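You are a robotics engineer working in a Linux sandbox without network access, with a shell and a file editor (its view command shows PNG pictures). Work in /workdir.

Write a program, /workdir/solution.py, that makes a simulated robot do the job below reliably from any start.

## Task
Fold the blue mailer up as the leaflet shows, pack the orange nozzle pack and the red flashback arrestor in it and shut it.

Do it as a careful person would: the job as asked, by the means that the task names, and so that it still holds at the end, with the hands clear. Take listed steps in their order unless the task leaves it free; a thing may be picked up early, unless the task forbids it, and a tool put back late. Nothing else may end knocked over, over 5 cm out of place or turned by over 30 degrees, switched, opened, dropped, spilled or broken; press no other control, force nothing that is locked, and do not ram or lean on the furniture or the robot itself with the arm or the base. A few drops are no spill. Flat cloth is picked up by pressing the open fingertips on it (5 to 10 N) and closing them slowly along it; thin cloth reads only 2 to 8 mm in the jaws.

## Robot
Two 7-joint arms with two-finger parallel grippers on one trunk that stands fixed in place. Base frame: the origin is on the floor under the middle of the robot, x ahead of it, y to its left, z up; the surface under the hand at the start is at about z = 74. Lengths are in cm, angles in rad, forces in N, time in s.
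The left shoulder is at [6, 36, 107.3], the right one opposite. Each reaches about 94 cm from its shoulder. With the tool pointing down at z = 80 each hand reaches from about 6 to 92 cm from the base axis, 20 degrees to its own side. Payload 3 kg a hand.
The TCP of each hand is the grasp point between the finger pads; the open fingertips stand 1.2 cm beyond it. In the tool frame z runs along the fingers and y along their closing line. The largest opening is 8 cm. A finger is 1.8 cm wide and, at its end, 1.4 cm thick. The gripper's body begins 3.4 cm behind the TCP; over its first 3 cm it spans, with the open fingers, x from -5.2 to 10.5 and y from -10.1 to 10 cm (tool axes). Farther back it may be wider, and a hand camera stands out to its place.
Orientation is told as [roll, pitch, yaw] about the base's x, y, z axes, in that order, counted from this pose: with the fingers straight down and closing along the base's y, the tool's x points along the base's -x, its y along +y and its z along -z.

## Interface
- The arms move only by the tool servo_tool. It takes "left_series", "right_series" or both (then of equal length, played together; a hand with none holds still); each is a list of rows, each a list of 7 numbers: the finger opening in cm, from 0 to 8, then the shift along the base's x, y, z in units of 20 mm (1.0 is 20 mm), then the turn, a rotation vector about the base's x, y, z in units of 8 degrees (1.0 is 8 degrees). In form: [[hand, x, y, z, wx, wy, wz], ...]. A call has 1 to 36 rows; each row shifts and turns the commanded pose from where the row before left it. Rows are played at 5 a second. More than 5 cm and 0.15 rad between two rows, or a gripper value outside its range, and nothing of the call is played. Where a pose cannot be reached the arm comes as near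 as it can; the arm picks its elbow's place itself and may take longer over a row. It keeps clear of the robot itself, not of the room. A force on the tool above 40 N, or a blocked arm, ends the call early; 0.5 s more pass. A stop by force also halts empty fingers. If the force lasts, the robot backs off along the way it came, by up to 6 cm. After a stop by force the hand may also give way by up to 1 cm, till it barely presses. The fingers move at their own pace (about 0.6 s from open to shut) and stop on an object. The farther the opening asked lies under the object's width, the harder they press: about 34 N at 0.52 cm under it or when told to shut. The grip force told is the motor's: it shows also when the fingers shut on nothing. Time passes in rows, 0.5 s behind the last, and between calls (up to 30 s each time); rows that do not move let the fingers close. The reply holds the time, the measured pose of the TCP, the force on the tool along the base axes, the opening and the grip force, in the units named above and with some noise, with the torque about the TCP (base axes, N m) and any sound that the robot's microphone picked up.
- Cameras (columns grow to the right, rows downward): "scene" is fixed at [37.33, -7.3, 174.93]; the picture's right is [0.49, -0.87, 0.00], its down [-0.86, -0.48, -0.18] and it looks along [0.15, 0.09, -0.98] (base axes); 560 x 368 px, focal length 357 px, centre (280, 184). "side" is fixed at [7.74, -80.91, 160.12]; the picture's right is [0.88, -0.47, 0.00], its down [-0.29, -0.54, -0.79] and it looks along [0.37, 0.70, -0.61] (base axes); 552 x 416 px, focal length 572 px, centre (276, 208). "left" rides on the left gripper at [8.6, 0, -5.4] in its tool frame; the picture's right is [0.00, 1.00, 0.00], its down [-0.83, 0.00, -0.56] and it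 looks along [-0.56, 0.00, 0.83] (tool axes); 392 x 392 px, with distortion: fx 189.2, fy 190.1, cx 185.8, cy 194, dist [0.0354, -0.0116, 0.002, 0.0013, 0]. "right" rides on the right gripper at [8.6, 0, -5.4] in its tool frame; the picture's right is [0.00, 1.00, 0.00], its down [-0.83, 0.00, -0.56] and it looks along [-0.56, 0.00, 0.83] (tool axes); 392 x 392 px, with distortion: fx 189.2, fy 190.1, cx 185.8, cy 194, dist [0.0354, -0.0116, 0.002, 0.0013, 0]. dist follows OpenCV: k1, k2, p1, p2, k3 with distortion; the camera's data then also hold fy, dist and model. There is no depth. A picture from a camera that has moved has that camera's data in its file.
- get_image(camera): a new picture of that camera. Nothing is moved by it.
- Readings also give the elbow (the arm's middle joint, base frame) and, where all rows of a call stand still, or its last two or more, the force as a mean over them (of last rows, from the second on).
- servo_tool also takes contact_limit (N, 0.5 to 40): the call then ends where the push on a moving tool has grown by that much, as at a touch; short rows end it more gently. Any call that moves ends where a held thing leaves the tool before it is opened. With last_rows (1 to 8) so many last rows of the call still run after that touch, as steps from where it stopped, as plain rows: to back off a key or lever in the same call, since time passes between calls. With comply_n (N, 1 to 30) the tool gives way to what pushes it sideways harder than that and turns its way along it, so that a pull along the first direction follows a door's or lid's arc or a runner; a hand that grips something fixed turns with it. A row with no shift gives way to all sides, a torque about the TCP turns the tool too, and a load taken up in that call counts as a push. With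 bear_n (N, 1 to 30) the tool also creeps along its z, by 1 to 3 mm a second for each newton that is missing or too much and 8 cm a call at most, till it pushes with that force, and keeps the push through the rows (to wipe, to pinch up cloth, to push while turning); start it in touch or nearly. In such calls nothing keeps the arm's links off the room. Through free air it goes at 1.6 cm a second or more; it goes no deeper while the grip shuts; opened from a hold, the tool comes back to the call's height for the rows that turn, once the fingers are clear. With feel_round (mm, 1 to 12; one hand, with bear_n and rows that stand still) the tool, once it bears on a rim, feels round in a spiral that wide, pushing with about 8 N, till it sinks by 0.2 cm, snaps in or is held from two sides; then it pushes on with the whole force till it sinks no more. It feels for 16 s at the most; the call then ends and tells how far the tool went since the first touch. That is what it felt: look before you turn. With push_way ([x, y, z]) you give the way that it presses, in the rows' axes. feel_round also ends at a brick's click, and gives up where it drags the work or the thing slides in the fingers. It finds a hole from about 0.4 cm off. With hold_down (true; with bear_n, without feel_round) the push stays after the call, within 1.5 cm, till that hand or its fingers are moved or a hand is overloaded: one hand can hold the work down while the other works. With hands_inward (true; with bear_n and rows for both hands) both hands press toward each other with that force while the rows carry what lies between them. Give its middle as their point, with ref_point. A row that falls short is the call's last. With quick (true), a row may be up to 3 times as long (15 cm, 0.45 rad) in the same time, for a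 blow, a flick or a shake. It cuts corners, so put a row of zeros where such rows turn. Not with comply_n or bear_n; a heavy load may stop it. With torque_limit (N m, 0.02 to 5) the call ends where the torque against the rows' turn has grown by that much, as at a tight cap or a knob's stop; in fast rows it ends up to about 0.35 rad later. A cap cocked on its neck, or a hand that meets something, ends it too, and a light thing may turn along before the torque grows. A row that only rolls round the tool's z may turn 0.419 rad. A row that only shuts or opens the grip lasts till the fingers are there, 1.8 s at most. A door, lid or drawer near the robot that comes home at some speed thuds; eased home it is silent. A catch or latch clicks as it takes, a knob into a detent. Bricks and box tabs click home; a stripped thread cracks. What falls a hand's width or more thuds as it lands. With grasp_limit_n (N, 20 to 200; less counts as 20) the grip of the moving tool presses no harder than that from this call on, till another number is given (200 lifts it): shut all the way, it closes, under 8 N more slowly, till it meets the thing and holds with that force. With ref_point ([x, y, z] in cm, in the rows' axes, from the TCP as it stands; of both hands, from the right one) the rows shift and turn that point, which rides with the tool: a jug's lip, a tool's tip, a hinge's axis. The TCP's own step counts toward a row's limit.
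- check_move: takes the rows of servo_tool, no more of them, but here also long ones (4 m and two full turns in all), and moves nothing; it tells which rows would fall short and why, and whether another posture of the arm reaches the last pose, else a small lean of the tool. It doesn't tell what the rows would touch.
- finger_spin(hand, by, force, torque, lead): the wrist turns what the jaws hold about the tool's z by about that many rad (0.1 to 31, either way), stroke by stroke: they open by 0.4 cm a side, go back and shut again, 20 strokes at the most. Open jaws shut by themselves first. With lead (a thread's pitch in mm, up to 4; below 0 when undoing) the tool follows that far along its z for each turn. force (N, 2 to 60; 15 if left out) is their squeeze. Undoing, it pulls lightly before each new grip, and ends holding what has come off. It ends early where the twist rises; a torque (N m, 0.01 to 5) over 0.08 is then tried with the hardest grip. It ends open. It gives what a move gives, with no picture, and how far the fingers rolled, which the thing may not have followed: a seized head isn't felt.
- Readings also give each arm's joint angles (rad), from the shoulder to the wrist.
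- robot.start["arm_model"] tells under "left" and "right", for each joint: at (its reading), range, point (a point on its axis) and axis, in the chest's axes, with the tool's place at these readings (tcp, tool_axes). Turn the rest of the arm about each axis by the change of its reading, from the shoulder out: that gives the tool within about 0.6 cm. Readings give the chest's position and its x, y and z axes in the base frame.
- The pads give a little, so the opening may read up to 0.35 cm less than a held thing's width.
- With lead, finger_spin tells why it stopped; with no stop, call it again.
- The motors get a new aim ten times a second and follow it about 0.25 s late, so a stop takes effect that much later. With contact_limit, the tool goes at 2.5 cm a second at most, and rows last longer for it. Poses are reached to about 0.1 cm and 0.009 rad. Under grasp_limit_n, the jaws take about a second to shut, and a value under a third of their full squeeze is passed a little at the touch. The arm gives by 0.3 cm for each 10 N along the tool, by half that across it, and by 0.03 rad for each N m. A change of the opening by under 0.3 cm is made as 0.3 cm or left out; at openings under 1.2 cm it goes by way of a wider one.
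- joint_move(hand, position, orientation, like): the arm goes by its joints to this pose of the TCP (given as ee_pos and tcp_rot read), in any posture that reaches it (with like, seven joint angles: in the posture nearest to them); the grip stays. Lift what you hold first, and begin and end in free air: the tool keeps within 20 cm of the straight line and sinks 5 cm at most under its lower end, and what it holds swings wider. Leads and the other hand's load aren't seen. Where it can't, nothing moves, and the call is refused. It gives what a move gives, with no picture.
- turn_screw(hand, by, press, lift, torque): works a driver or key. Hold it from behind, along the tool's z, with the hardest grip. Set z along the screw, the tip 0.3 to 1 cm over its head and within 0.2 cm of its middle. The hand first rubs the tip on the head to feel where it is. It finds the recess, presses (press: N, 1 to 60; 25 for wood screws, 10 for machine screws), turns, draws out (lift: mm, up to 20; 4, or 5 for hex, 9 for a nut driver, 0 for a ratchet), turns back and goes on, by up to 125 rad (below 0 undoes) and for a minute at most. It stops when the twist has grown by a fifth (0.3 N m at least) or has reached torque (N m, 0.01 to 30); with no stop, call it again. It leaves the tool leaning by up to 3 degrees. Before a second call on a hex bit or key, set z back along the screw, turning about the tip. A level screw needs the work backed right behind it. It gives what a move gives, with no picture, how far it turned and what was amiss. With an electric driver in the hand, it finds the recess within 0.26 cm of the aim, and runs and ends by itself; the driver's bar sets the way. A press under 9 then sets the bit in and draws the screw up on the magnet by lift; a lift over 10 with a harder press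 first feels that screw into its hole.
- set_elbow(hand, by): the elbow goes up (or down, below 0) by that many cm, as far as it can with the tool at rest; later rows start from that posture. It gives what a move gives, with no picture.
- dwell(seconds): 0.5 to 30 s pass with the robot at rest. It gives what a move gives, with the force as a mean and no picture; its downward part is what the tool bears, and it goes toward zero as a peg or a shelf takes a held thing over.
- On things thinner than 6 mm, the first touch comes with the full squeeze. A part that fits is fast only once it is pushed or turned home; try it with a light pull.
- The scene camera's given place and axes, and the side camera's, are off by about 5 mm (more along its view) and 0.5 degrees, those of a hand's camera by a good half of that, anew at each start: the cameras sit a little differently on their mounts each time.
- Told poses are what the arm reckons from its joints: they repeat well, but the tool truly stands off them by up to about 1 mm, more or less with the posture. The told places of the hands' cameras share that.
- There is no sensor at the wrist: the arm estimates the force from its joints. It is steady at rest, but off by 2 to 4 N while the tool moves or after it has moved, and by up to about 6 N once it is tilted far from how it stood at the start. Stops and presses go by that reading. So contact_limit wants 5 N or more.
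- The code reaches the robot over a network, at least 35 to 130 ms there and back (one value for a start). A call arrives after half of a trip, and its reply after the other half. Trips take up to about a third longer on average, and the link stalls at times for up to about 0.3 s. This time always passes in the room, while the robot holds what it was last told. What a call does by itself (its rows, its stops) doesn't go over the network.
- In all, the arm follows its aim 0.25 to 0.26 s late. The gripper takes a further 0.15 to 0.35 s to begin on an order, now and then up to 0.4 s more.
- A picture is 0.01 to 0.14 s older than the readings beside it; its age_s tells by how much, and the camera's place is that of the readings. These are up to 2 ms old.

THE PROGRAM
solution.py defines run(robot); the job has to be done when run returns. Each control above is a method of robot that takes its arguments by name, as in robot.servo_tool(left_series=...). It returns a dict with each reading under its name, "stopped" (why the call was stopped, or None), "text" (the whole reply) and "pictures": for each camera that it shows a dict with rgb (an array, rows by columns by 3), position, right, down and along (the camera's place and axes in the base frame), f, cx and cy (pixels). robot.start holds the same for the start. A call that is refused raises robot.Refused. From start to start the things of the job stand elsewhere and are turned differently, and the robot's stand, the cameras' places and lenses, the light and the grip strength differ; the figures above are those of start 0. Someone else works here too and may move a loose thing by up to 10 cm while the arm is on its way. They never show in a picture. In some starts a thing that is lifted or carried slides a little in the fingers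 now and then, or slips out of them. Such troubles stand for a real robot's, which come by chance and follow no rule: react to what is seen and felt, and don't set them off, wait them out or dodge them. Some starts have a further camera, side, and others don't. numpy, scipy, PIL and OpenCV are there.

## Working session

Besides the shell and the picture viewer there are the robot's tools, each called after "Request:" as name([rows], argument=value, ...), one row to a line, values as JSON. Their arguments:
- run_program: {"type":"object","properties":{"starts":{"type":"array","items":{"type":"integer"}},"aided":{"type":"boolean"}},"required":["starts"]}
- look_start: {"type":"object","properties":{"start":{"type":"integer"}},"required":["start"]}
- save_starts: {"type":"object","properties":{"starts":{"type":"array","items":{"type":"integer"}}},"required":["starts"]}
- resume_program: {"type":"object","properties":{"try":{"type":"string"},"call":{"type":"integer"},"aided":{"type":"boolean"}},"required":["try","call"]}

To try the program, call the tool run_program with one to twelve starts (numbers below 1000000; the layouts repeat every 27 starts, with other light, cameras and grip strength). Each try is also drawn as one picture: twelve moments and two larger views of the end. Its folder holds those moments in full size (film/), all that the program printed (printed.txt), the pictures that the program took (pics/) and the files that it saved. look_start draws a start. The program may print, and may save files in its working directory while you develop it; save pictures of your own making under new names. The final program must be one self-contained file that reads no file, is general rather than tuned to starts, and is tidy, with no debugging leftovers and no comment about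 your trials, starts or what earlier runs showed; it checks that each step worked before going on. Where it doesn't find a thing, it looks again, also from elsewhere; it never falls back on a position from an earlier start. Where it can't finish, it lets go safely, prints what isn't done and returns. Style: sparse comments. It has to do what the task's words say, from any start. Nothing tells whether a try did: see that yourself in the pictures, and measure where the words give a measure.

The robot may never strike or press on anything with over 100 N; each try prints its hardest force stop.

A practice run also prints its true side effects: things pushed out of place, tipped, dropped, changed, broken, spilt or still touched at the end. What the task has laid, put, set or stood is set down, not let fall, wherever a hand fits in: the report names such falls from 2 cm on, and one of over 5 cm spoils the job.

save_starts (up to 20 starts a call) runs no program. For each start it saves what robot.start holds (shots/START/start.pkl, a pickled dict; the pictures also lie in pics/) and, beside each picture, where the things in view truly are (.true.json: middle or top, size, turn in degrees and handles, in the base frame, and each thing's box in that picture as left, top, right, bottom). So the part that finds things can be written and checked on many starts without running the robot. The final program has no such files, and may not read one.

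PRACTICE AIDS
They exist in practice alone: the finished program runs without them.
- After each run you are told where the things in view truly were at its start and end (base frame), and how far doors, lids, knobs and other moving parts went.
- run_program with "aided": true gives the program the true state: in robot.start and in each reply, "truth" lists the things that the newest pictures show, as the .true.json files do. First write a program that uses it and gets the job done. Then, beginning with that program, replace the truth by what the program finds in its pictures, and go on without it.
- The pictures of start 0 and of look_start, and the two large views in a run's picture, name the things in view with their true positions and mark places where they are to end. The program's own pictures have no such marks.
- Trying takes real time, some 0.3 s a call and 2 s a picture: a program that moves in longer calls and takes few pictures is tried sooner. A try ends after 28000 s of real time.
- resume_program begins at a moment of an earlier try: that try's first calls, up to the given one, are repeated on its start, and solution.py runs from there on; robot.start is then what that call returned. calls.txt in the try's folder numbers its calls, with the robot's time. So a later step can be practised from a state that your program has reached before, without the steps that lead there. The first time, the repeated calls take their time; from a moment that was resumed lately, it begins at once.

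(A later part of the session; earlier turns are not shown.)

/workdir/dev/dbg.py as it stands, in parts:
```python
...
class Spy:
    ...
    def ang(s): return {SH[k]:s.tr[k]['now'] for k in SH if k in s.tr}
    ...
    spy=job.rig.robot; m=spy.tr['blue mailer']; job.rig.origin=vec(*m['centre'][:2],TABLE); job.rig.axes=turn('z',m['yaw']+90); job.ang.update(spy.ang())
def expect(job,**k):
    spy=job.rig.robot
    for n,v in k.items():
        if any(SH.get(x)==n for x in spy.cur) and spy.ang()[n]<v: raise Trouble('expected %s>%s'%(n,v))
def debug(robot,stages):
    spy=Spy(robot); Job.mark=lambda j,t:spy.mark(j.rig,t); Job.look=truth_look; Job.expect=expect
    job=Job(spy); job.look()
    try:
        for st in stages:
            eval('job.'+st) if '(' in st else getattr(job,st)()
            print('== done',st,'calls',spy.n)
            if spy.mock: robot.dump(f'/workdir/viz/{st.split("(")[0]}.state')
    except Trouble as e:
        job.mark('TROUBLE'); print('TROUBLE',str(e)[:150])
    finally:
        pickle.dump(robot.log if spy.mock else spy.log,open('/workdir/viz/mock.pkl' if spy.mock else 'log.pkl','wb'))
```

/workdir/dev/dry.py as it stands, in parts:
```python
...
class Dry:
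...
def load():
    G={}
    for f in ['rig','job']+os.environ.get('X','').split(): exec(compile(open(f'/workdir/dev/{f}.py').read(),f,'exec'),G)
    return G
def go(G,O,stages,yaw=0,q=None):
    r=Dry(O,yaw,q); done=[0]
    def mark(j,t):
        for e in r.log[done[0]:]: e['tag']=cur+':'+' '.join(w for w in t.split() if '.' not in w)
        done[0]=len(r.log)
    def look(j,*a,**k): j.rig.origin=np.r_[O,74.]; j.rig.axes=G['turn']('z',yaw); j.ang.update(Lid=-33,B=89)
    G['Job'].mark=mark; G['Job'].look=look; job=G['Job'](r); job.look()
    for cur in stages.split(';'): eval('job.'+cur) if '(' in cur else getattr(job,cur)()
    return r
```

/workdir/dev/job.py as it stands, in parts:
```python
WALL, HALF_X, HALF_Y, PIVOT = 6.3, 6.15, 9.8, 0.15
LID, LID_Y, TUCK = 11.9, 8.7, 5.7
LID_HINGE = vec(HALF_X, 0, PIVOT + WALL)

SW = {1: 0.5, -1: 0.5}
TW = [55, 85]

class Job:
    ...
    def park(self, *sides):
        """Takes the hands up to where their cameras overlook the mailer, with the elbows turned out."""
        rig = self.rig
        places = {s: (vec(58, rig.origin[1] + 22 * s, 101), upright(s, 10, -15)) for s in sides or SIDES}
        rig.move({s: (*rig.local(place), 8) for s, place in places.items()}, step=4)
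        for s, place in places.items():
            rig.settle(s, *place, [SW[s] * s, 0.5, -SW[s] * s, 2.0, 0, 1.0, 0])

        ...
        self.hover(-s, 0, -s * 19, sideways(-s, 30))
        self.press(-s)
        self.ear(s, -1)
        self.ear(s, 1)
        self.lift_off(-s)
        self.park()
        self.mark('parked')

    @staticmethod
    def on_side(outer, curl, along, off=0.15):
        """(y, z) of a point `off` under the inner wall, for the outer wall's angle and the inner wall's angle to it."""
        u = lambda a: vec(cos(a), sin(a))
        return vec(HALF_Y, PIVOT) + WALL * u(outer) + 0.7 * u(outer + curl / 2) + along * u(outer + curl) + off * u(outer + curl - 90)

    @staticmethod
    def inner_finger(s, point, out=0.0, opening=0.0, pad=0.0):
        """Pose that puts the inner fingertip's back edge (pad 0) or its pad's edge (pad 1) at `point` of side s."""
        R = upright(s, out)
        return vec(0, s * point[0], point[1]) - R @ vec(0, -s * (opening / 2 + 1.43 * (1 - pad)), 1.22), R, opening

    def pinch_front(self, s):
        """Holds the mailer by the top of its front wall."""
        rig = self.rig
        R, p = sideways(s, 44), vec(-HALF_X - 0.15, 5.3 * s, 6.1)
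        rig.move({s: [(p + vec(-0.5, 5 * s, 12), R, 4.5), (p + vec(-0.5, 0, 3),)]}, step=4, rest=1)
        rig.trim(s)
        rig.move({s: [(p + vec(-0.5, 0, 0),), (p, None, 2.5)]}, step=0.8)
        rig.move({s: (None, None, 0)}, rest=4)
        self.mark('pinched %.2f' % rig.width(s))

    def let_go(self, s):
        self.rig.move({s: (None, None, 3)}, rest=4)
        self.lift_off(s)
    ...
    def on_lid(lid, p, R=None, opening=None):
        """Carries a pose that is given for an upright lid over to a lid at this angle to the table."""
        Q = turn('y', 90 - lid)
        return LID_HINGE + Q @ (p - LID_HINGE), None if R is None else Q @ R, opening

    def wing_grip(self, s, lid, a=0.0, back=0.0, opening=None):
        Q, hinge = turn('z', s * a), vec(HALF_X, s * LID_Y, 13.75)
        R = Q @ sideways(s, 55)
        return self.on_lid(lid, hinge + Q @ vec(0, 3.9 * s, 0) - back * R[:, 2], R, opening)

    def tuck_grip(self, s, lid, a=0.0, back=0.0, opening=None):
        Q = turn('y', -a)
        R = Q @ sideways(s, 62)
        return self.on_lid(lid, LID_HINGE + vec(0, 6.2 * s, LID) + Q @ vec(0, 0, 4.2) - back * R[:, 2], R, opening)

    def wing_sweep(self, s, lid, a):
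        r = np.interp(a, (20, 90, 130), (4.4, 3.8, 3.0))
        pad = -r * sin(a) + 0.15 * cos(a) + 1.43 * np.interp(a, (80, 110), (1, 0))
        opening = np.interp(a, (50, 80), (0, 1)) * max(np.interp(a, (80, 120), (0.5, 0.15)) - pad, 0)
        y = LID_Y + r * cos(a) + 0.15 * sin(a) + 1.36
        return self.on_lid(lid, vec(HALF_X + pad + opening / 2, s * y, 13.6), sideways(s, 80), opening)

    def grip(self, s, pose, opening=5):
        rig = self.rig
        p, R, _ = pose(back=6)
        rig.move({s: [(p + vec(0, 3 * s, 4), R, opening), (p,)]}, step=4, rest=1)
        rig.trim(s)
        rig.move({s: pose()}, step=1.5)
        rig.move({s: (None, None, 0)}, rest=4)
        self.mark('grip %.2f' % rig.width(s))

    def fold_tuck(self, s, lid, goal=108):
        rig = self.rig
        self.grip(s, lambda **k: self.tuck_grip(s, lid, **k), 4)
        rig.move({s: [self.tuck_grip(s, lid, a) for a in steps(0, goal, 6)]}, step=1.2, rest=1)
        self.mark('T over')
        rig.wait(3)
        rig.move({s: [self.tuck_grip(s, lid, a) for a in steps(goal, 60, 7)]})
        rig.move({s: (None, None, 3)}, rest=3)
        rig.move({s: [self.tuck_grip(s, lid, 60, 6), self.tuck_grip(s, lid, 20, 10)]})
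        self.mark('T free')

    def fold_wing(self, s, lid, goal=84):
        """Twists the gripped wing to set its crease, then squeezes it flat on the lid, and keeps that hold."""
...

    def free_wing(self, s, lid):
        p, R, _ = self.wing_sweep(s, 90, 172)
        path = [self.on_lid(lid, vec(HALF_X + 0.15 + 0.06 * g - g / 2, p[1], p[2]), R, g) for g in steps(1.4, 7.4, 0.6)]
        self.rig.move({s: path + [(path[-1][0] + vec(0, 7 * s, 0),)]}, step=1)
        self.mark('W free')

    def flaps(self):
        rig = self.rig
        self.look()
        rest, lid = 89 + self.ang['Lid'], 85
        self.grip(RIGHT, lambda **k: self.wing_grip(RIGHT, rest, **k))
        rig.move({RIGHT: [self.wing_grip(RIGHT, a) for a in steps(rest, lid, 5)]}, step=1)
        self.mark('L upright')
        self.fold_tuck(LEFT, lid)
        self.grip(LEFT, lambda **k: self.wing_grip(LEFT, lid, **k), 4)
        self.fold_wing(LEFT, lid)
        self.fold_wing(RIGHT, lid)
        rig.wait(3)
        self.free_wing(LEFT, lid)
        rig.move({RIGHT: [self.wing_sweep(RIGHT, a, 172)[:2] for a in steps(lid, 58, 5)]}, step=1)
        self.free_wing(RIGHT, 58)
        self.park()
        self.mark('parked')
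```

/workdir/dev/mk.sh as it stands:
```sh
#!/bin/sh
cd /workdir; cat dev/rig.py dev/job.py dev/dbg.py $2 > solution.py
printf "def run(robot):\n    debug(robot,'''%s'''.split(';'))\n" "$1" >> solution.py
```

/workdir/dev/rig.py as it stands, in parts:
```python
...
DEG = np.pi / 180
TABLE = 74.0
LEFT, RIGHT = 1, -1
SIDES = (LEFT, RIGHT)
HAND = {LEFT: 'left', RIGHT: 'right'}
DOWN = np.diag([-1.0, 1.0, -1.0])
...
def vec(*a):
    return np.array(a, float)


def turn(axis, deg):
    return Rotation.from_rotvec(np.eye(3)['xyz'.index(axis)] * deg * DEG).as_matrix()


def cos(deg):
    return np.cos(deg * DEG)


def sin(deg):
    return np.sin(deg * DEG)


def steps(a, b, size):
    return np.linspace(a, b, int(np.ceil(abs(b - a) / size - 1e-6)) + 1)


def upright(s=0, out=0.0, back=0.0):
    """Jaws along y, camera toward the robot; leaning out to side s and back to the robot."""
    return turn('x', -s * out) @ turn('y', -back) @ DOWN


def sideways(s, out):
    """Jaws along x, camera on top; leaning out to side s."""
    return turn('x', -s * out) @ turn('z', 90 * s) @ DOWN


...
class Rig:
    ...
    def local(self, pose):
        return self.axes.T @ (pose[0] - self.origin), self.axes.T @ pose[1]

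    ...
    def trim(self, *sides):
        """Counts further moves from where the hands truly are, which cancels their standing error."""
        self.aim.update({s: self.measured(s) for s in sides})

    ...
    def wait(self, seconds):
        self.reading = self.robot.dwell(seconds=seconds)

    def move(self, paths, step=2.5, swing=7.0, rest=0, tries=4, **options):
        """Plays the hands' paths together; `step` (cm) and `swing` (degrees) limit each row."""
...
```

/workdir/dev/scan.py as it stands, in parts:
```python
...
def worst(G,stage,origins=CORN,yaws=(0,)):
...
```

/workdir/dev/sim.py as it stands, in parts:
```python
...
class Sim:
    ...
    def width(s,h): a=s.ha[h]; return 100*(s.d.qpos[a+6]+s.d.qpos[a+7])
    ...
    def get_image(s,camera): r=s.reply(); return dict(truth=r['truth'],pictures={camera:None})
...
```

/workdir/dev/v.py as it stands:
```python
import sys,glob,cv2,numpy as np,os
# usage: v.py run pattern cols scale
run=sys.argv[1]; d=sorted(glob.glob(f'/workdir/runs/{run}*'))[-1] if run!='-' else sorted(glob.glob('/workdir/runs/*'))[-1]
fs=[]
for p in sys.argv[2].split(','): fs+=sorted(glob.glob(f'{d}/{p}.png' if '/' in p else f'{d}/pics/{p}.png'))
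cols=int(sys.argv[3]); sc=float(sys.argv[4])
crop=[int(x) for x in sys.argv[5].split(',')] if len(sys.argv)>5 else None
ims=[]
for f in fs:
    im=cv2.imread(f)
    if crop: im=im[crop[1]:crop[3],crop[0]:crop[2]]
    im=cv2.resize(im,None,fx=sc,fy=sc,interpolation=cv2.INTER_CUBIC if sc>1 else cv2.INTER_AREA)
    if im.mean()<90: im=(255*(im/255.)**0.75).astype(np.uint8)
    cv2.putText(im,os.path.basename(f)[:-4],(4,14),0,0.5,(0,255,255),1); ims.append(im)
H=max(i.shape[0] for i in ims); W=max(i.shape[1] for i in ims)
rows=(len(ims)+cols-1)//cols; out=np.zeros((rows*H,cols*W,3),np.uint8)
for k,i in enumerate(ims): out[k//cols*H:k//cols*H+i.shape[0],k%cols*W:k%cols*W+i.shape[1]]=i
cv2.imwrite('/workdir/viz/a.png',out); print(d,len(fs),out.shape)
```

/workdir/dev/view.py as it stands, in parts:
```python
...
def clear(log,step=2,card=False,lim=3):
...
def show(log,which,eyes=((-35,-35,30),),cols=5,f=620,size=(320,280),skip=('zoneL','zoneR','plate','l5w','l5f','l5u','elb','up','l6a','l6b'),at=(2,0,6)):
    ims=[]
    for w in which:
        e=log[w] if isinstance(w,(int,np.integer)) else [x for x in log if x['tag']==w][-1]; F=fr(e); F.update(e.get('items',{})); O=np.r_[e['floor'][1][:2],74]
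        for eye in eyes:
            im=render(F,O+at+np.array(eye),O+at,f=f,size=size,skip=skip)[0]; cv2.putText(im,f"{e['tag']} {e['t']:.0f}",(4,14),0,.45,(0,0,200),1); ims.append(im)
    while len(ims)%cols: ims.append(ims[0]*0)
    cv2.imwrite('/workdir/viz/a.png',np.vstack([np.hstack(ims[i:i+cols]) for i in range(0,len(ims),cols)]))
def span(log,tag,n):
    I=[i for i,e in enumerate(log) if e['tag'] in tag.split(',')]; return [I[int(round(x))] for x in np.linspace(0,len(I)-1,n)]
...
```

```bash
cd /workdir; python3 - <<'E'
import re
s=open('dev/job.py').read()
a=s.index('    def wing_grip('); b=s.index('    def tuck_grip(')
s=s[:a]+'''    def wing_grip(self, s, lid, a=0.0, back=0.0, opening=None):
        Q, hinge = turn('z', s * a), vec(HALF_X, s * LID_Y, 13.0)
        R = Q @ sideways(-s, -TW[0])
        return self.on_lid(lid, hinge + Q @ vec(0, 3.9 * s, 0) - back * R[:, 2], R, opening)

'''+s[b:]
s=s.replace("s * y, 13.6), sideways(s, 80), opening)","s * y, 13.6), sideways(-s, -TW[1]), opening)")
a=s.index('    def flaps(')
s=s[:a]+'''    def flaps(self):
        rig = self.rig
        self.look()
        lid = 89 + self.ang['Lid']
        self.grip(RIGHT, lambda **k: self.wing_grip(RIGHT, lid, **k))
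        self.fold_tuck(LEFT, lid)
        self.grip(LEFT, lambda **k: self.wing_grip(LEFT, lid, **k), 4)
        self.fold_wing(LEFT, lid)
        self.fold_wing(RIGHT, lid)
        rig.wait(3)
        self.free_wing(LEFT, lid)
        self.free_wing(RIGHT, lid)
        self.park()
        self.mark('parked')
'''
s=s.replace('SW = {1: 0.5, -1: 0.5}','SW = {1: 0.3, -1: 0.3}').replace('TW = [55, 85]','TW = [60, 80]')
open('dev/job.py','w').write(s)
E
cat > /tmp/s1.py <<'E'
import sys; sys.path.insert(0,'/workdir/dev')
import dry,scan
G=dry.load()
for tw in [(55,80),(60,80),(65,80),(60,70),(60,90)]:
    G['TW'][:]=tw; print(tw,scan.fmt(scan.worst(G,'flaps')))
E
time python3 /tmp/s1.py; dev/mm 0 'park;flaps' box
```

```text
(55, 80) l 0.39 j7 (58.5, -2) grip | r 0.41 j2 (58.5, 13) W shut
(60, 80) l 0.39 j7 (58.5, -2) grip | r 0.39 j6 (47.5, -2) W behind
(65, 80) l 0.28 j6 (47.5, -2) W twisted | r -30.86 j5 (47.5, 13) parked
(60, 70) l 0.39 j7 (58.5, -2) grip | r 0.39 j6 (47.5, -2) W behind
(60, 90) l 0.39 j7 (58.5, -2) grip | r 0.28 j2 (58.5, 13) W shut
  NOTE a click
== done park calls 3
[6] grip 0.28 F=87 B=87 Lid=-34 lFe=90 lBe=90 lO=90 lT=90 lI=90 rFe=90 rBe=90 rO=90 rT=90 rI=90 @47.3,7.9,0.1 y-0 || r.tip+|rW=18 r.tip-|rW=18
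[9] grip 0.25  @47.1,7.5,0.1 y1 || l.tip+|T=26 l.tip-|T=25 r.tip+|rW=24 r.tip-|rW=24
[10] T over le0.01,-0.14,0.09 re-0.01,0.15,-0.02 Lid=-31 T=108 @47.1,7.5,0.4 y-0 t3 || l.tip+|T=20 l.tip-|T=22 r.tip+|rW=22 r.tip-|rW=22
[14] T free Lid=-33 T=57 @47.1,7.1,0.2 y1 t1 || l.tip+|T=20 l.tip-|T=21 r.body|rW=5 r.tip+|rW=21 r.tip-|rW=22
[17] grip 0.28 le-0.01,0.04,0.10  @47.0,7.1,0.3 y1 t2 || l.tip+|lW=21 l.tip-|lW=23 r.body|rW=10 r.tip+|rW=28 r.tip-|rW=29
[18] W twisted le-0.02,-0.25,1.17 re0.08,0.10,0.02 B=91 Lid=-39 lW=79 rW=2 @47.4,7.0,0.1 y2 || l.tip+|lW=22 l.tip-|lW=32 lT|lFe=4 r.body|rW=4 r.tip+|rW=21 r.tip-|rW=22 rT|rFe=4
[20] TROUBLE B=87 Lid=-33 lW=81 @46.9,7.0,0.1 y2 t1 || l.tip+|lW=24 l.tip-|lW=35 lT|lFe=4 r.body|rW=13 r.tip+|rW=20 r.tip-|rW=18 rT|rFe=4
TROUBLE stopped in row 1 (left hand): the force on the tool passed its limit
real	0m7.418s
user	0m7.469s
sys	0m0.052s
```

```bash
cd /workdir; cat > /tmp/a.py <<'E'
import sys; sys.path.insert(0,'/workdir/dev')
import view,numpy as np
np.set_printoptions(precision=2,suppress=True,linewidth=200)
log=view.load()
for i,e in enumerate(log):
    if i%4==0 and i>25: print(i,e['tag'],e['floor'][1],e['pose']['left'][0],e['pose']['right'][0],round(e['g']['left'],2),round(e['g']['right'],2))
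view.show(log,[view.span(log,t,2)[-1] for t in ('grip 0.28','T over','W twisted')],eyes=((-35,-35,30),(0,50,10)),cols=6,size=(300,280))
E
python3 /tmp/a.py
```

```text
28 grip 0.28 [47.35  7.99 74.22] [ 58.  30. 101.] [57.58 -4.6  85.69] 8.0 0.28
32 grip 0.28 [47.31  7.93 74.21] [ 58.  30. 101.] [57.58 -4.6  85.68] 8.0 0.28
36 grip 0.25 [47.27  7.88 74.21] [ 59.53  28.36 100.69] [57.58 -4.6  85.69] 4.0 0.28
40 grip 0.25 [47.21  7.79 74.21] [ 61.17  26.59 100.36] [57.58 -4.61 85.69] 4.0 0.27
44 grip 0.25 [47.19  7.75 74.2 ] [ 62.81  24.83 100.03] [57.58 -4.61 85.69] 4.0 0.28
48 grip 0.25 [47.17  7.69 74.2 ] [64.46 23.06 99.69] [57.58 -4.61 85.69] 4.0 0.25
52 grip 0.25 [47.12  7.63 74.2 ] [64.99 19.5  95.59] [57.58 -4.61 85.69] 4.0 0.26
56 grip 0.25 [47.08  7.53 74.19] [63.84 15.9  94.02] [57.58 -4.61 85.69] 4.0 0.28
60 grip 0.25 [47.01  7.52 74.28] [63.29 14.18 93.42] [57.57 -4.6  85.71] 0.26 0.27
64 grip 0.25 [47.12  7.49 74.21] [63.31 14.17 93.42] [57.56 -4.56 85.69] 0.25 0.26
68 T over [47.15  7.43 74.23] [62.27 14.14 94.05] [57.57 -4.55 85.71] 0.26 0.27
72 T over [47.07  7.43 74.35] [60.53 14.1  94.33] [57.56 -4.51 85.71] 0.26 0.26
76 T over [46.93  7.45 74.58] [58.85 14.1  93.85] [57.57 -4.49 85.68] 0.27 0.27
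80 T over [46.84  7.48 74.77] [57.5  14.09 92.69] [57.57 -4.48 85.67] 0.26 0.27
84 T over [47.    7.54 74.65] [56.81 14.07 91.42] [57.56 -4.46 85.67] 0.25 0.28
88 T free [47.13  7.57 74.49] [56.97 14.06 91.8 ] [57.56 -4.43 85.67] 0.26 0.27
92 T free [47.13  7.49 74.46] [58.21 14.05 93.43] [57.55 -4.45 85.68] 0.27 0.27
96 T free [47.17  7.26 74.42] [59.13 14.2  93.84] [57.58 -4.59 85.68] 2.81 0.28
100 T free [47.21  7.24 74.38] [59.13 14.2  93.84] [57.58 -4.61 85.69] 3.0 0.26
104 T free [47.15  7.18 74.37] [58.66 19.92 96.7 ] [57.58 -4.61 85.69] 3.0 0.28
108 T free [47.13  7.17 74.36] [62.21 22.27 98.07] [57.58 -4.62 85.69] 3.0 0.28
112 grip 0.28 [47.09  7.13 74.35] [63.07 23.44 98.01] [57.58 -4.62 85.69] 4.0 0.28
116 grip 0.28 [47.07  7.11 74.35] [62.41 24.4  96.95] [57.58 -4.62 85.7 ] 4.0 0.28
120 grip 0.28 [47.06  7.09 74.33] [61.74 25.36 95.88] [57.58 -4.62 85.7 ] 4.0 0.28
124 grip 0.28 [47.05  7.09 74.33] [61.08 26.33 94.82] [57.58 -4.62 85.7 ] 4.0 0.28
128 grip 0.28 [47.04  7.09 74.33] [60.41 27.29 93.75] [57.58 -4.62 85.7 ] 4.0 0.28
132 grip 0.28 [47.05  7.09 74.33] [59.75 28.25 92.68] [57.58 -4.62 85.7 ] 4.0 0.28
136 grip 0.28 [47.05  7.09 74.32] [59.37 26.22 88.52] [57.58 -4.62 85.7 ] 4.0 0.28
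140 grip 0.28 [47.05  7.09 74.32] [58.6  23.56 87.02] [57.58 -4.62 85.7 ] 4.0 0.28
144 grip 0.28 [47.05  7.09 74.31] [57.57 20.6  85.69] [57.58 -4.62 85.7 ] 1.19 0.28
148 grip 0.28 [46.97  7.12 74.43] [57.56 20.62 85.79] [57.6  -4.61 85.7 ] 0.27 0.28
152 W twisted [46.92  7.12 74.52] [56.99 20.56 86.3 ] [57.62 -4.62 85.69] 0.27 0.28
156 W twisted [46.98  7.08 74.47] [55.78 19.88 87.39] [57.66 -4.62 85.73] 0.3 0.28
160 W twisted [47.19  7.04 74.23] [54.91 18.61 88.41] [57.68 -4.56 85.76] 0.33 0.28
164 W twisted [47.29  7.06 74.21] [54.5  16.96 89.07] [57.65 -4.51 85.73] 0.34 0.28
168 TROUBLE [47.41  6.85 74.23] [54.57 16.84 89.35] [57.68 -4.57 85.76] 0.36 0.26
```

View /workdir/viz/a.png

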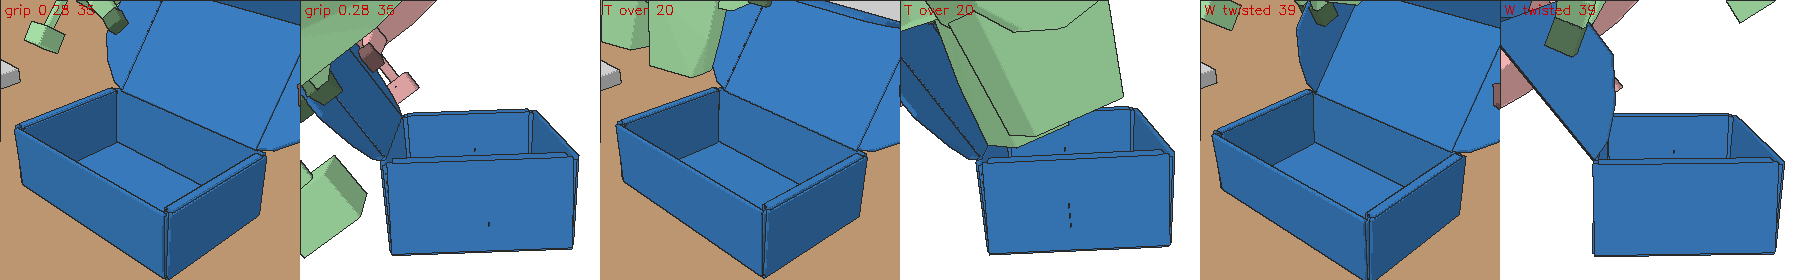

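```bash
cd /workdir; sh dev/mk.sh 'park;flaps'
```

```text
(no output)
```

Request:
resume_program(try="042_start0", call=125, aided=true)

```text
start 0: the program ran to its end; ended at 457 s after 37 calls; force stops 0; side effects: none; picture: runs/046_start0/film.png
truly, at the start (base frame, cm): blue mailer middle [47.5, 8.0, 74.1], turned -90.0 degrees; orange nozzle pack middle [52.2, 41.3, 74.9], turned 89.0 degrees; blue mailer inside top [47.9, 8.0, 74.3], turned -90.0 degrees; red flashback arrestor middle [57.6, -24.7, 75.0], turned -64.0 degrees; blue mailer left inner wall middle [47.5, 27.9, 74.1], turned to 0.0 degrees (shut 90.0, open 0.0); blue mailer left wall top middle [47.5, 24.5, 74.1], turned to 0.0 degrees (shut 90.0, open 0.0); blue mailer right wall top middle [47.5, -8.5, 74.1], turned to 0.0 degrees (shut 90.0, open 0.0); blue mailer right outer wall middle [47.5, -5.0, 74.1], turned to 0.0 degrees (shut 90.0, open 0.0); blue mailer right inner wall middle [47.5, -11.9, 74.1], turned to 0.0 degrees (shut 90.0, open 0.0); blue mailer left outer wall middle [47.5, 21.0, 74.1], turned to 0.0 degrees (shut 90.0, open 0.0); blue mailer left front ear middle [38.3, 20.3, 74.1], turned to -0.0 degrees (shut 90.0, open 0.0); blue mailer right back ear middle [56.7, -4.2, 74.1], turned to 0.0 degrees (shut 90.0, open 0.0); blue mailer right front ear middle [38.3, -4.2, 74.1], turned to -0.0 degrees (shut 90.0, open 0.0); blue mailer left back ear middle [56.7, 20.3, 74.1], turned to 0.0 degrees (shut 90.0, open 0.0); blue mailer back wall middle [56.8, 8.0, 74.1], turned to -0.0 degrees (shut 90.0, open 0.0); blue mailer front wall middle [38.2, 8.0, 74.1], turned to 0.0 degrees (shut 90.0, open 0.0)
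truly, at the end (base frame, cm): blue mailer middle [48.8, 9.0, 74.1], turned -88.0 degrees; orange nozzle pack middle [52.2, 41.3, 74.9], turned 89.0 degrees; blue mailer inside top [49.2, 9.0, 74.3], turned -88.0 degrees; red flashback arrestor middle [57.6, -24.7, 75.0], turned -64.0 degrees; blue mailer left lid wing middle [56.3, 17.5, 86.7], turned to 103.4 degrees (shut 90.0, open 0.0); blue mailer right lid wing middle [56.9, 1.2, 86.7], turned to 102.8 degrees (shut 90.0, open 0.0); blue mailer tuck flap middle [60.7, 9.5, 92.8], turned to 59.8 degrees (shut 90.0, open 0.0); blue mailer left wall top middle [48.5, 18.5, 80.5], turned to 88.8 degrees (shut 90.0, open 0.0); blue mailer lid middle [58.4, 9.4, 85.3], turned to -35.5 degrees (shut 90.0, open 0.0); blue mailer right wall top middle [49.2, -0.5, 80.5], turned to 89.2 degrees (shut 90.0, open 0.0); blue mailer left back ear middle [51.8, 18.7, 77.2], turned to 89.5 degrees (shut 90.0, open 0.0); blue mailer left outer wall middle [48.4, 18.9, 77.3], turned to 89.6 degrees (shut 90.0, open 0.0); blue mailer left inner wall middle [48.5, 18.2, 77.4], turned to 90.5 degrees (shut 90.0, open 0.0); blue mailer right outer wall middle [49.2, -0.8, 77.3], turned to 89.6 degrees (shut 90.0, open 0.0); blue mailer right inner wall middle [49.2, -0.1, 77.4], turned to 90.1 degrees (shut 90.0, open 0.0); blue mailer left front ear middle [45.1, 18.4, 77.2], turned to 89.5 degrees (shut 90.0, open 0.0)
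truly, parts that move: blue mailer left inner wall turns from 90 (shut) to 0 (open) degrees: 0 at the start, 0 to 90.5 on the way, 90.5 at the end; blue mailer left wall top turns from 90 (shut) to 0 (open) degrees: 0 at the start, 0 to 88.9 on the way, 88.8 at the end; blue mailer right wall top turns from 90 (shut) to 0 (open) degrees: 0 at the start, 0 to 89.3 on the way, 89.2 at the end; blue mailer right outer wall turns from 90 (shut) to 0 (open) degrees: 0 at the start, 0 to 89.6 on the way, 89.6 at the end; blue mailer right inner wall turns from 90 (shut) to 0 (open) degrees: 0 at the start, 0 to 90.1 on the way, 90.1 at the end; blue mailer left outer wall turns from 90 (shut) to 0 (open) degrees: 0 at the start, 0 to 89.6 on the way, 89.6 at the end; blue mailer left front ear turns from 90 (shut) to 0 (open) degrees: -0 at the start, -0 to 89.5 on the way, 89.5 at the end; blue mailer right back ear turns from 90 (shut) to 0 (open) degrees: 0 at the start, 0 to 0 on the way, 0 at the end
== done park calls 3
[6] grip 0.24 le-0.00,-0.01,-0.11 F=90 B=89 Lid=-34 lFe=90? lO=90? lT=89 lI=90 rFe=90 rO=90 rT=89 rI=90 @48.6,8.1,0.0 y1
[9] grip 0.28 
[10] T over T=108 @48.6,8.0,-0.1 y1
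[14] T free T=60
[17] grip 0.24  @48.6,8.0,0.0 y1
[18] W twisted lW=84
[22] W behind lW=45 @48.7,8.0,0.0 y1
[23] W over re0.05,-0.12,0.02 lW=158 @48.7,7.9,0.0 y1
[24] W shut 0.56 lW=172 @48.6,7.9,0.0 y1
[25] W twisted re0.03,-0.10,0.07 Lid=-36 rW=85 @48.6,7.9,0.0 y2
[29] W behind rW=46 @48.7,7.7,0.1 y2 t1
[30] W over le-0.02,0.12,-0.02 re0.10,-0.16,-0.07 rW=159 @48.7,7.9,0.0 y2
[31] W shut 0.63 rW=172 @48.7,7.8,0.0 y2
[33] W free lW=104 @48.7,8.0,0.0 y1
[34] W free rW=103 @48.8,9.0,-0.1 y2
[37] parked F=90? B=90? Lid=-36 T=60 lFe=90 lO=90 lT=89 lI=90 lW=103 rFe=90 rO=90 rT=89 rI=90 rW=103
== done flaps calls 37
```

```bash
cd /workdir; cat > dev/x1.py <<'E'
def x1(self):
    rig=self.rig; spy=rig.robot
    for c in ('right','left','scene','side'): rig.robot.get_image(camera=c)
    for s,n in ((LEFT,'orange nozzle pack'),(RIGHT,'red flashback arrestor')):
        t=spy.tr[n]; print(t); p=rig.local((vec(*t['centre']),DOWN))[0]
        rig.move({s:(p+vec(0,0,14),upright(),8)},step=4,rest=1); rig.robot.get_image(camera=HAND[s])
        rig.move({s:(p+vec(0,0,5),upright(),8)},step=4,rest=1); rig.robot.get_image(camera=HAND[s])
        self.park(s)
Job.x1=x1
E
sh dev/mk.sh 'x1' dev/x1.py
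```

```text
(no output)
```

Request:
resume_program(try="046_start0", call=162, aided=true)

```text
start 0: the program ran to its end; ended at 470 s after 16 calls; force stops 0; side effects: none; picture: runs/047_start0/film.png
truly, at the start (base frame, cm): blue mailer middle [47.5, 8.0, 74.1], turned -90.0 degrees; orange nozzle pack middle [52.2, 41.3, 74.9], turned 89.0 degrees; blue mailer inside top [47.9, 8.0, 74.3], turned -90.0 degrees; red flashback arrestor middle [57.6, -24.7, 75.0], turned -64.0 degrees; blue mailer left inner wall middle [47.5, 27.9, 74.1], turned to 0.0 degrees (shut 90.0, open 0.0); blue mailer left wall top middle [47.5, 24.5, 74.1], turned to 0.0 degrees (shut 90.0, open 0.0); blue mailer right wall top middle [47.5, -8.5, 74.1], turned to 0.0 degrees (shut 90.0, open 0.0); blue mailer right outer wall middle [47.5, -5.0, 74.1], turned to 0.0 degrees (shut 90.0, open 0.0); blue mailer right inner wall middle [47.5, -11.9, 74.1], turned to 0.0 degrees (shut 90.0, open 0.0); blue mailer left outer wall middle [47.5, 21.0, 74.1], turned to 0.0 degrees (shut 90.0, open 0.0); blue mailer left front ear middle [38.3, 20.3, 74.1], turned to -0.0 degrees (shut 90.0, open 0.0); blue mailer right back ear middle [56.7, -4.2, 74.1], turned to 0.0 degrees (shut 90.0, open 0.0); blue mailer right front ear middle [38.3, -4.2, 74.1], turned to -0.0 degrees (shut 90.0, open 0.0); blue mailer left back ear middle [56.7, 20.3, 74.1], turned to 0.0 degrees (shut 90.0, open 0.0); blue mailer back wall middle [56.8, 8.0, 74.1], turned to -0.0 degrees (shut 90.0, open 0.0); blue mailer front wall middle [38.2, 8.0, 74.1], turned to 0.0 degrees (shut 90.0, open 0.0)
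truly, at the end (base frame, cm): blue mailer middle [48.8, 9.0, 74.1], turned -88.0 degrees; orange nozzle pack middle [52.2, 41.3, 74.9], turned 89.0 degrees; blue mailer inside top [49.2, 9.0, 74.3], turned -88.0 degrees; red flashback arrestor middle [61.3, -29.6, 75.0], turned -65.0 degrees; blue mailer left lid wing middle [56.3, 17.5, 86.7], turned to 103.4 degrees (shut 90.0, open 0.0); blue mailer right lid wing middle [56.9, 1.2, 86.7], turned to 102.8 degrees (shut 90.0, open 0.0); blue mailer tuck flap middle [60.7, 9.5, 92.8], turned to 59.8 degrees (shut 90.0, open 0.0); blue mailer right wall top middle [49.2, -0.5, 80.5], turned to 89.2 degrees (shut 90.0, open 0.0); blue mailer left wall top middle [48.5, 18.5, 80.5], turned to 88.8 degrees (shut 90.0, open 0.0); blue mailer lid middle [58.4, 9.4, 85.3], turned to -35.5 degrees (shut 90.0, open 0.0); blue mailer left back ear middle [51.8, 18.7, 77.2], turned to 89.5 degrees (shut 90.0, open 0.0); blue mailer right outer wall middle [49.2, -0.8, 77.3], turned to 89.6 degrees (shut 90.0, open 0.0); blue mailer left outer wall middle [48.4, 18.9, 77.3], turned to 89.6 degrees (shut 90.0, open 0.0); blue mailer left inner wall middle [48.5, 18.2, 77.4], turned to 90.5 degrees (shut 90.0, open 0.0); blue mailer left front ear middle [45.1, 18.4, 77.2], turned to 89.5 degrees (shut 90.0, open 0.0); blue mailer back wall middle [55.0, 9.3, 77.3], turned to 90.2 degrees (shut 90.0, open 0.0)
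truly, parts that move: blue mailer left inner wall turns from 90 (shut) to 0 (open) degrees: 0 at the start, 0 to 90.5 on the way, 90.5 at the end; blue mailer left wall top turns from 90 (shut) to 0 (open) degrees: 0 at the start, 0 to 88.9 on the way, 88.8 at the end; blue mailer right wall top turns from 90 (shut) to 0 (open) degrees: 0 at the start, 0 to 89.3 on the way, 89.2 at the end; blue mailer right outer wall turns from 90 (shut) to 0 (open) degrees: 0 at the start, 0 to 89.6 on the way, 89.6 at the end; blue mailer right inner wall turns from 90 (shut) to 0 (open) degrees: 0 at the start, 0 to 90.1 on the way, 90.1 at the end; blue mailer left outer wall turns from 90 (shut) to 0 (open) degrees: 0 at the start, 0 to 89.6 on the way, 89.6 at the end; blue mailer left front ear turns from 90 (shut) to 0 (open) degrees: -0 at the start, -0 to 89.5 on the way, 89.5 at the end; blue mailer right back ear turns from 90 (shut) to 0 (open) degrees: 0 at the start, 0 to 89.5 on the way, 89.5 at the end
{'name': 'orange nozzle pack', 'centre': [52.2, 41.3, 74.9], 'size': [8.5, 4.2, 1.9], 'yaw': 89.0, 'tilt': 0, 'foot_top_z': [74.0, 75.9]}
{'name': 'red flashback arrestor', 'centre': [57.6, -24.7, 75.0], 'size': [7.9, 2.2, 1.9], 'yaw': -64.0, 'tilt': 0, 'foot_top_z': [74.0, 75.9]}
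== done x1 calls 16
```

```bash
cd /workdir; ls runs/047*/pics | head -30; python3 dev/v.py 047 '*' 4 1.0
```

```text
213_right.json
213_right.png
214_left.json
214_left.png
215_scene.json
215_scene.png
216_side.json
216_side.png
218_left.json
218_left.png
220_left.json
220_left.png
224_right.json
224_right.png
226_right.json
226_right.png
/workdir/runs/047_start0 8 (832, 2240, 3)
```

View /workdir/viz/a.png

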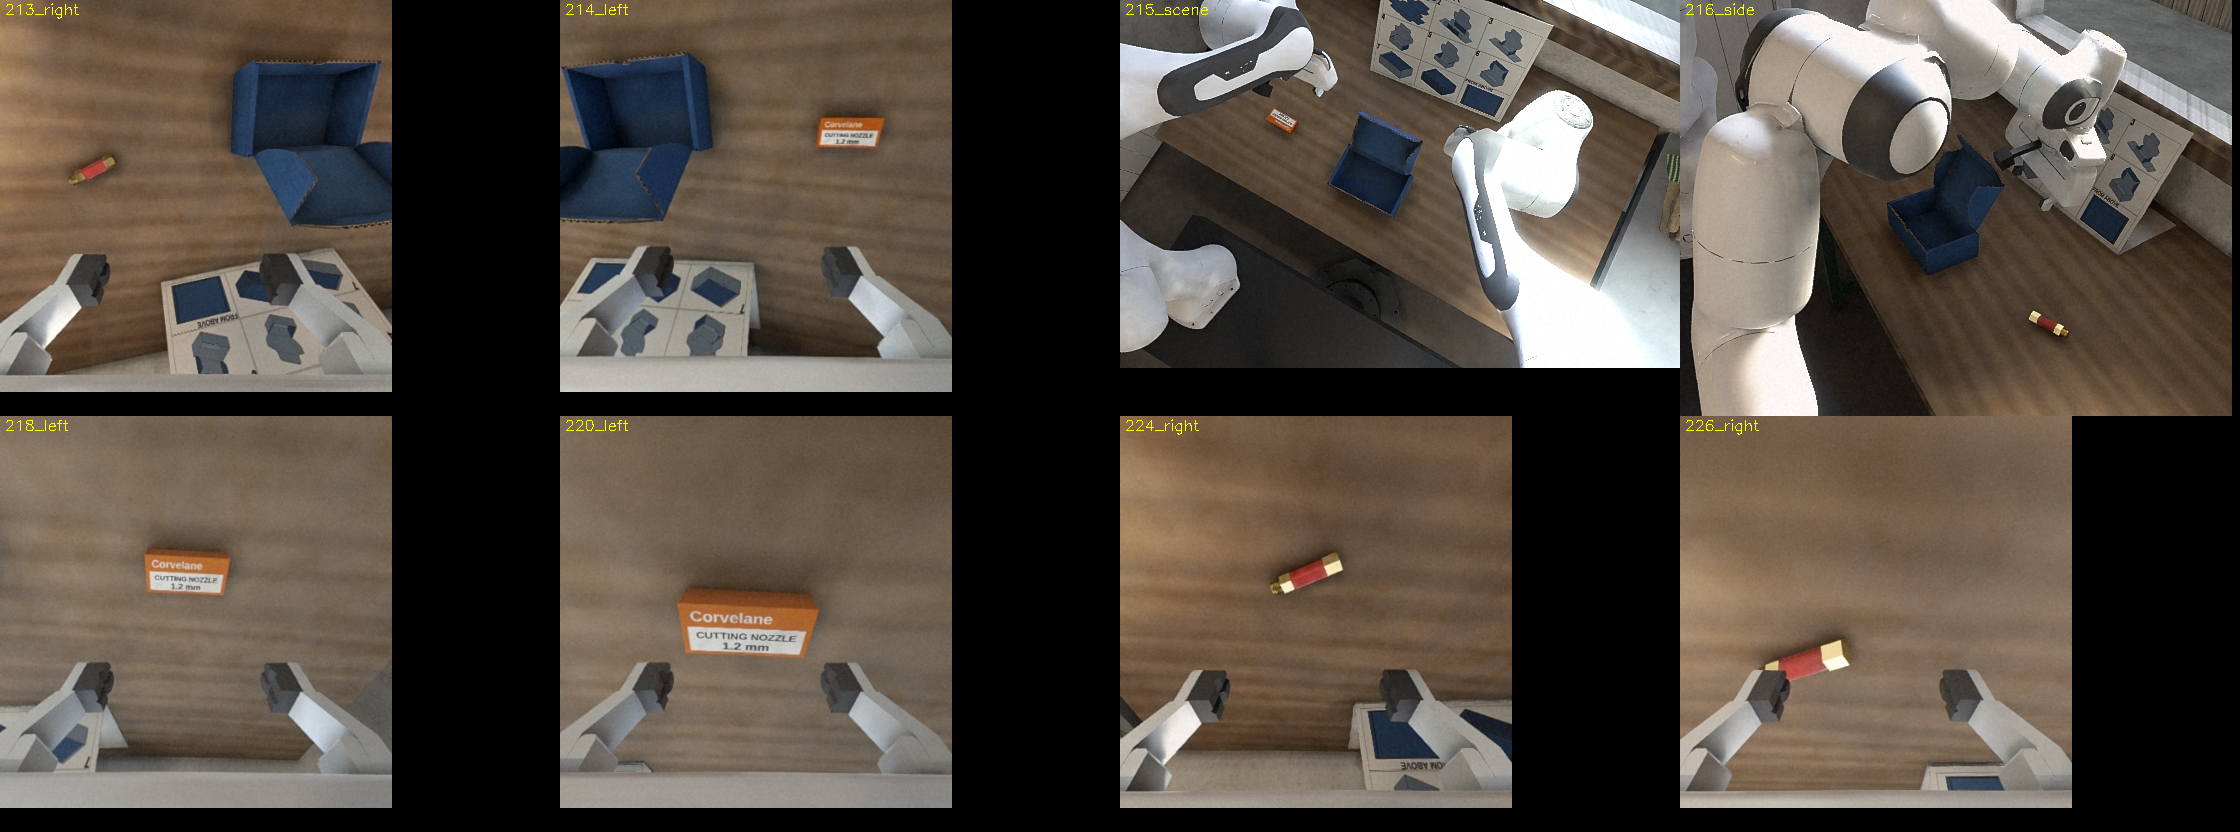

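```bash
cd /workdir; python3 - <<'E'
s=open('dev/job.py').read()
a=s.index('    def wing_sweep('); b=s.index('    def grip(')
s=s[:a]+'''    @staticmethod
    def sweep(a):
        """A fingertip behind a flap at angle a, the other backing the lid: TCP behind the lid, beyond the crease, opening."""
        r = np.interp(a, (20, 90, 130), (4.4, 3.8, 3.0))
        pad = -r * sin(a) + 0.15 * cos(a) + 1.43 * np.interp(a, (80, 110), (1, 0))
        opening = np.interp(a, (50, 80), (0, 1)) * max(np.interp(a, (80, 120), (0.5, 0.15)) - pad, 0)
        return pad + opening / 2, r * cos(a) + 0.15 * sin(a) + 1.36, opening

    def wing_sweep(self, s, lid, a):
        behind, beyond, opening = self.sweep(a)
        return self.on_lid(lid, vec(HALF_X + behind, s * (LID_Y + beyond), 13.6), sideways(-s, -80), opening)

    def tuck_sweep(self, s, lid, a):
        behind, beyond, opening = self.sweep(a)
        return self.on_lid(lid, LID_HINGE + vec(behind, 0, LID + beyond), sideways(s, 10), opening)

'''+s[b:]
s=s.replace('''        rig.move({s: [self.tuck_grip(s, lid, 60, 6), self.tuck_grip(s, lid, 20, 10)]})
        self.mark('T free')
''','''        p, R, _ = self.tuck_sweep(s, lid, 30)
        rig.move({s: [self.tuck_grip(s, lid, 60, 6), (p - 5 * R[:, 2] + vec(0, 8 * s, 0), R, 0), (p - 3 * R[:, 2],), (p,)]}, rest=1)
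        rig.trim(s)
        self.mark('T behind')
        rig.move({s: [self.tuck_sweep(s, lid, a) for a in steps(30, 160, 10)]}, step=0.6, rest=2)
        self.mark('T over')
        rig.move({s: (self.tuck_sweep(s, lid, 172)[0], None, 0)}, rest=4)
        self.mark('T shut %.2f' % rig.width(s))
        rig.wait(4)
        self.free_flap(s, lid, self.tuck_sweep(s, 90, 172), vec(0, 0, 7))
''')
a=s.index('    def free_wing('); b=s.index('    def flaps(')
s=s[:a]+'''    def free_flap(self, s, lid, held, away):
        p, R, _ = held
        path = [(vec(HALF_X + 0.15 + 0.06 * g - g / 2, p[1], p[2]), R, g) for g in steps(1.4, 7.4, 0.6)]
        self.rig.move({s: [self.on_lid(lid, *w) for w in path + [(path[-1][0] + away,)]]}, step=1)
        self.mark('free')

'''+s[b:]
s=s.replace('''        self.free_wing(LEFT, lid)
        self.free_wing(RIGHT, lid)
''','''        for s in SIDES:
            self.free_flap(s, lid, self.wing_sweep(s, 90, 172), vec(0, 7 * s, 0))
''')
s+='''
    def pack(self, name, s, width):
        rig = self.rig
        p, yaw = self.find(name)
        for height in (12, 5):
            R = turn('z', yaw) @ upright()
            rig.move({s: (p + vec(0, 0, height), R, 8)}, step=4, rest=1)
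            p, yaw = self.find(name, s)
        R = turn('z', yaw) @ upright()
        rig.move({s: (p + vec(0, 0, 5), R)}, rest=1)
        rig.trim(s)
        rig.move({s: (p + vec(0, 0, 1.6),)}, step=1)
        rig.move({s: (None, None, 0)}, rest=6, grasp_limit_n=30)
        self.mark('took %.2f' % rig.width(s))
        R, spot = upright(s, -13), vec(0.4, 3.5 * s, 2.45)
        rig.move({s: [(p + vec(0, 0, 11),), (vec(0, 8 * s, 12), upright()), (spot + vec(0, 0, 7.5), R)]}, step=2, rest=1)
        rig.trim(s)
        rig.move({s: (spot,)}, step=1, rest=1)
        self.mark('down %.2f' % rig.width(s))
        rig.move({s: (None, None, width + 1)}, rest=4, grasp_limit_n=200)
        rig.move({s: (spot + vec(0, 0, 10),)})
        self.park(s)
        self.mark('parked')

    def items(self):
        self.look()
        self.pack('orange nozzle pack', LEFT, 4.2)
        self.pack('red flashback arrestor', RIGHT, 2.2)
'''
open('dev/job.py','w').write(s)
s=open('dev/dbg.py').read()
s=s.replace("def expect(","""def truth_find(job,name,s=None):
    spy=job.rig.robot
    if s: spy.get_image(camera=HAND[s])
    t=spy.tr[name]; p,R=job.rig.local((vec(*t['centre'][:2],TABLE),turn('z',t['yaw']))); return p,(np.arctan2(R[1,0],R[0,0])/DEG+90)%180-90
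def expect(""").replace("Job.expect=expect","Job.expect=expect; Job.find=truth_find")
s=s.replace("""        s.w=w
""","""        s.w=w
        if tag.startswith(('took','down','parked')):
            for n in('orange nozzle pack','red flashback arrestor'):
                if n in s.cur and abs(s.cur[n]['centre'][1]-m['centre'][1])<10: o+=' %s %s y%.0f t%s'%(n[:3],np.array(s.cur[n]['centre'])-m['centre'],s.cur[n]['yaw'],s.cur[n]['tilt'])
""")
open('dev/dbg.py','w').write(s)
s=open('dev/dry.py').read()
s=s.replace("G['Job'].mark=mark;","G['Job'].find=lambda j,n,s=None:(np.array([8.,(34 if 'pack' in n else -32),0]),G.get('IY',0)); G['Job'].mark=mark;")
open('dev/dry.py','w').write(s)
E
cat > /tmp/s1.py <<'E'
import sys; sys.path.insert(0,'/workdir/dev')
import dry,scan
G=dry.load()
print(scan.fmt(scan.worst(G,'flaps')))
for y in (-90,-60,0,60,90):
    G['IY']=y; print(y,scan.fmt(scan.worst(G,'items')))
E
time python3 /tmp/s1.py; dev/mm 0 'park;items' B=90,F=90,Lid=-36,T=103,lW=103,rW=103,lO=90,lT=90,lI=90,lFe=90,lBe=90,rO=90,rT=90,rI=90,rFe=90,rBe=90
```

```text
l -6.98 j4 (58.5, -2) T behind | r 0.39 j6 (47.5, -2) W behind
-90 l 0.44 j4 (47.5, 13) down | r 0.05 j7 (47.5, 13) took
-60 l 0.44 j4 (47.5, 13) down | r 0.53 j7 (47.5, 13) took
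0 l 0.44 j4 (47.5, 13) down | r 0.56 j4 (47.5, -2) down
60 l 0.44 j4 (47.5, 13) down | r 0.56 j4 (47.5, -2) down
90 l 0.44 j4 (47.5, 13) down | r 0.56 j4 (47.5, -2) down
  NOTE a click
== done park calls 3
[10] took 4.18 F=87 B=87 Lid=-35 T=98 lFe=90 lBe=90 lO=90 lT=90 lI=90 lW=97 rFe=90 rBe=90 rO=90 rT=90 rI=90 rW=97 @47.5,8.0,0.0 y0 || l.tip+|pack=35 l.tip-|pack=35
[12] down 4.18  @47.7,7.8,0.0 y-2 ora [0.18 3.87 1.67] y0 t13 || l.body|lW=0.8 l.tip+|pack=35 l.tip-|pack=35
[16] parked F=87 B=87 Lid=-35 T=98 lFe=90 lBe=90 lO=90 lT=90 lI=90 lW=96 rFe=90 rBe=90 rO=90 rT=90 rI=90 rW=97 ora [0.18 4.1  1.1 ] y-0 t0 || l.tip+|pack=35 l.tip-|pack=35
[23] took 2.19  ora [0.18 4.1  1.1 ] y-0 t0 || r.tip+|arr=35 r.tip-|arr=35
[25] down 2.19 Lid=-32 @48.5,8.3,0.0 y3 ora [-0.17  4.08  1.1 ] y5 t0 red [-0.6  -3.99  1.67] y0 t13 || r.body|rW=0.8 r.tip+|arr=35 r.tip-|arr=35
[29] parked F=87 B=87 Lid=-32 T=98 lFe=90 lBe=90 lO=90 lT=90 lI=90 lW=96 rFe=90 rBe=90 rO=90 rT=90 rI=90 rW=97 ora [-0.17  4.08  1.1 ] y5 t0 red [-0.6  -4.24  1.1 ] y0 t0 || floor|arr=8 r.tip+|arr=35 r.tip-|arr=35
== done items calls 29
  clr took 4.18 l.tip+|zoneL=-1.7 l.tip-|zoneL=-1.7
  clr took 2.19 r.tip+|zoneR=-1.7
real	0m4.309s
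user	0m4.363s
sys	0m0.092s
```

```bash
cd /workdir; python3 - <<'E'
s=open('dev/job.py').read()
s=s.replace("LID_HINGE + vec(behind, 0, LID + beyond), sideways(s, 10), opening)","LID_HINGE + vec(behind, 3 * s, LID + beyond + 0.1), sideways(s, TW[2]), opening)").replace('TW = [60, 80]','TW = [60, 80, 45]')
s=s.replace("(p - 5 * R[:, 2] + vec(0, 8 * s, 0), R, 0), (p - 3 * R[:, 2],), (p,)]","(p - 4 * R[:, 2] + vec(0, 7 * s, 0), R, 0), (p - 3 * R[:, 2],), (p,)]")
s=s.replace("self.tuck_sweep(s, 90, 172), vec(0, 0, 7))","self.tuck_sweep(s, 90, 172), vec(0, 7 * s, 5))")
s=s.replace("(vec(0, 8 * s, 12), upright()), (spot","(vec(-0.5, 23 * s, 12), upright()), (spot")
open('dev/job.py','w').write(s)
E
cat > /tmp/s1.py <<'E'
import sys; sys.path.insert(0,'/workdir/dev')
import dry,scan
G=dry.load()
for a in (35,45,55):
    G['TW'][2]=a; print(a,scan.fmt(scan.worst(G,'flaps')))
import view
G['TW'][2]=45
r=dry.go(G,(50,5),'park;flaps')
for e in r.log: e['ang']=dict(B=90,F=90,Lid=-34,**{c+k:90 for c in 'lr' for k in('O','T','I','Fe','Be')})
view.clear(r.log)
E
time python3 /tmp/s1.py
```

```text
35 l -1.24 j4 (58.5, -2) T behind | r 0.39 j6 (47.5, -2) W behind
45 l 0.16 j7 (58.5, -2) T behind | r 0.39 j6 (47.5, -2) W behind
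55 l 0.29 j7 (58.5, -2) T behind | r 0.39 j6 (47.5, -2) W behind
real	0m5.425s
user	0m5.542s
sys	0m0.068s
```

```bash
cd /workdir; sed -i 's/TW = \[60, 80, 45\]/TW = [60, 80, 52]/' dev/job.py; sh dev/mk.sh 'park;flaps;items'
```

```text
(no output)
```

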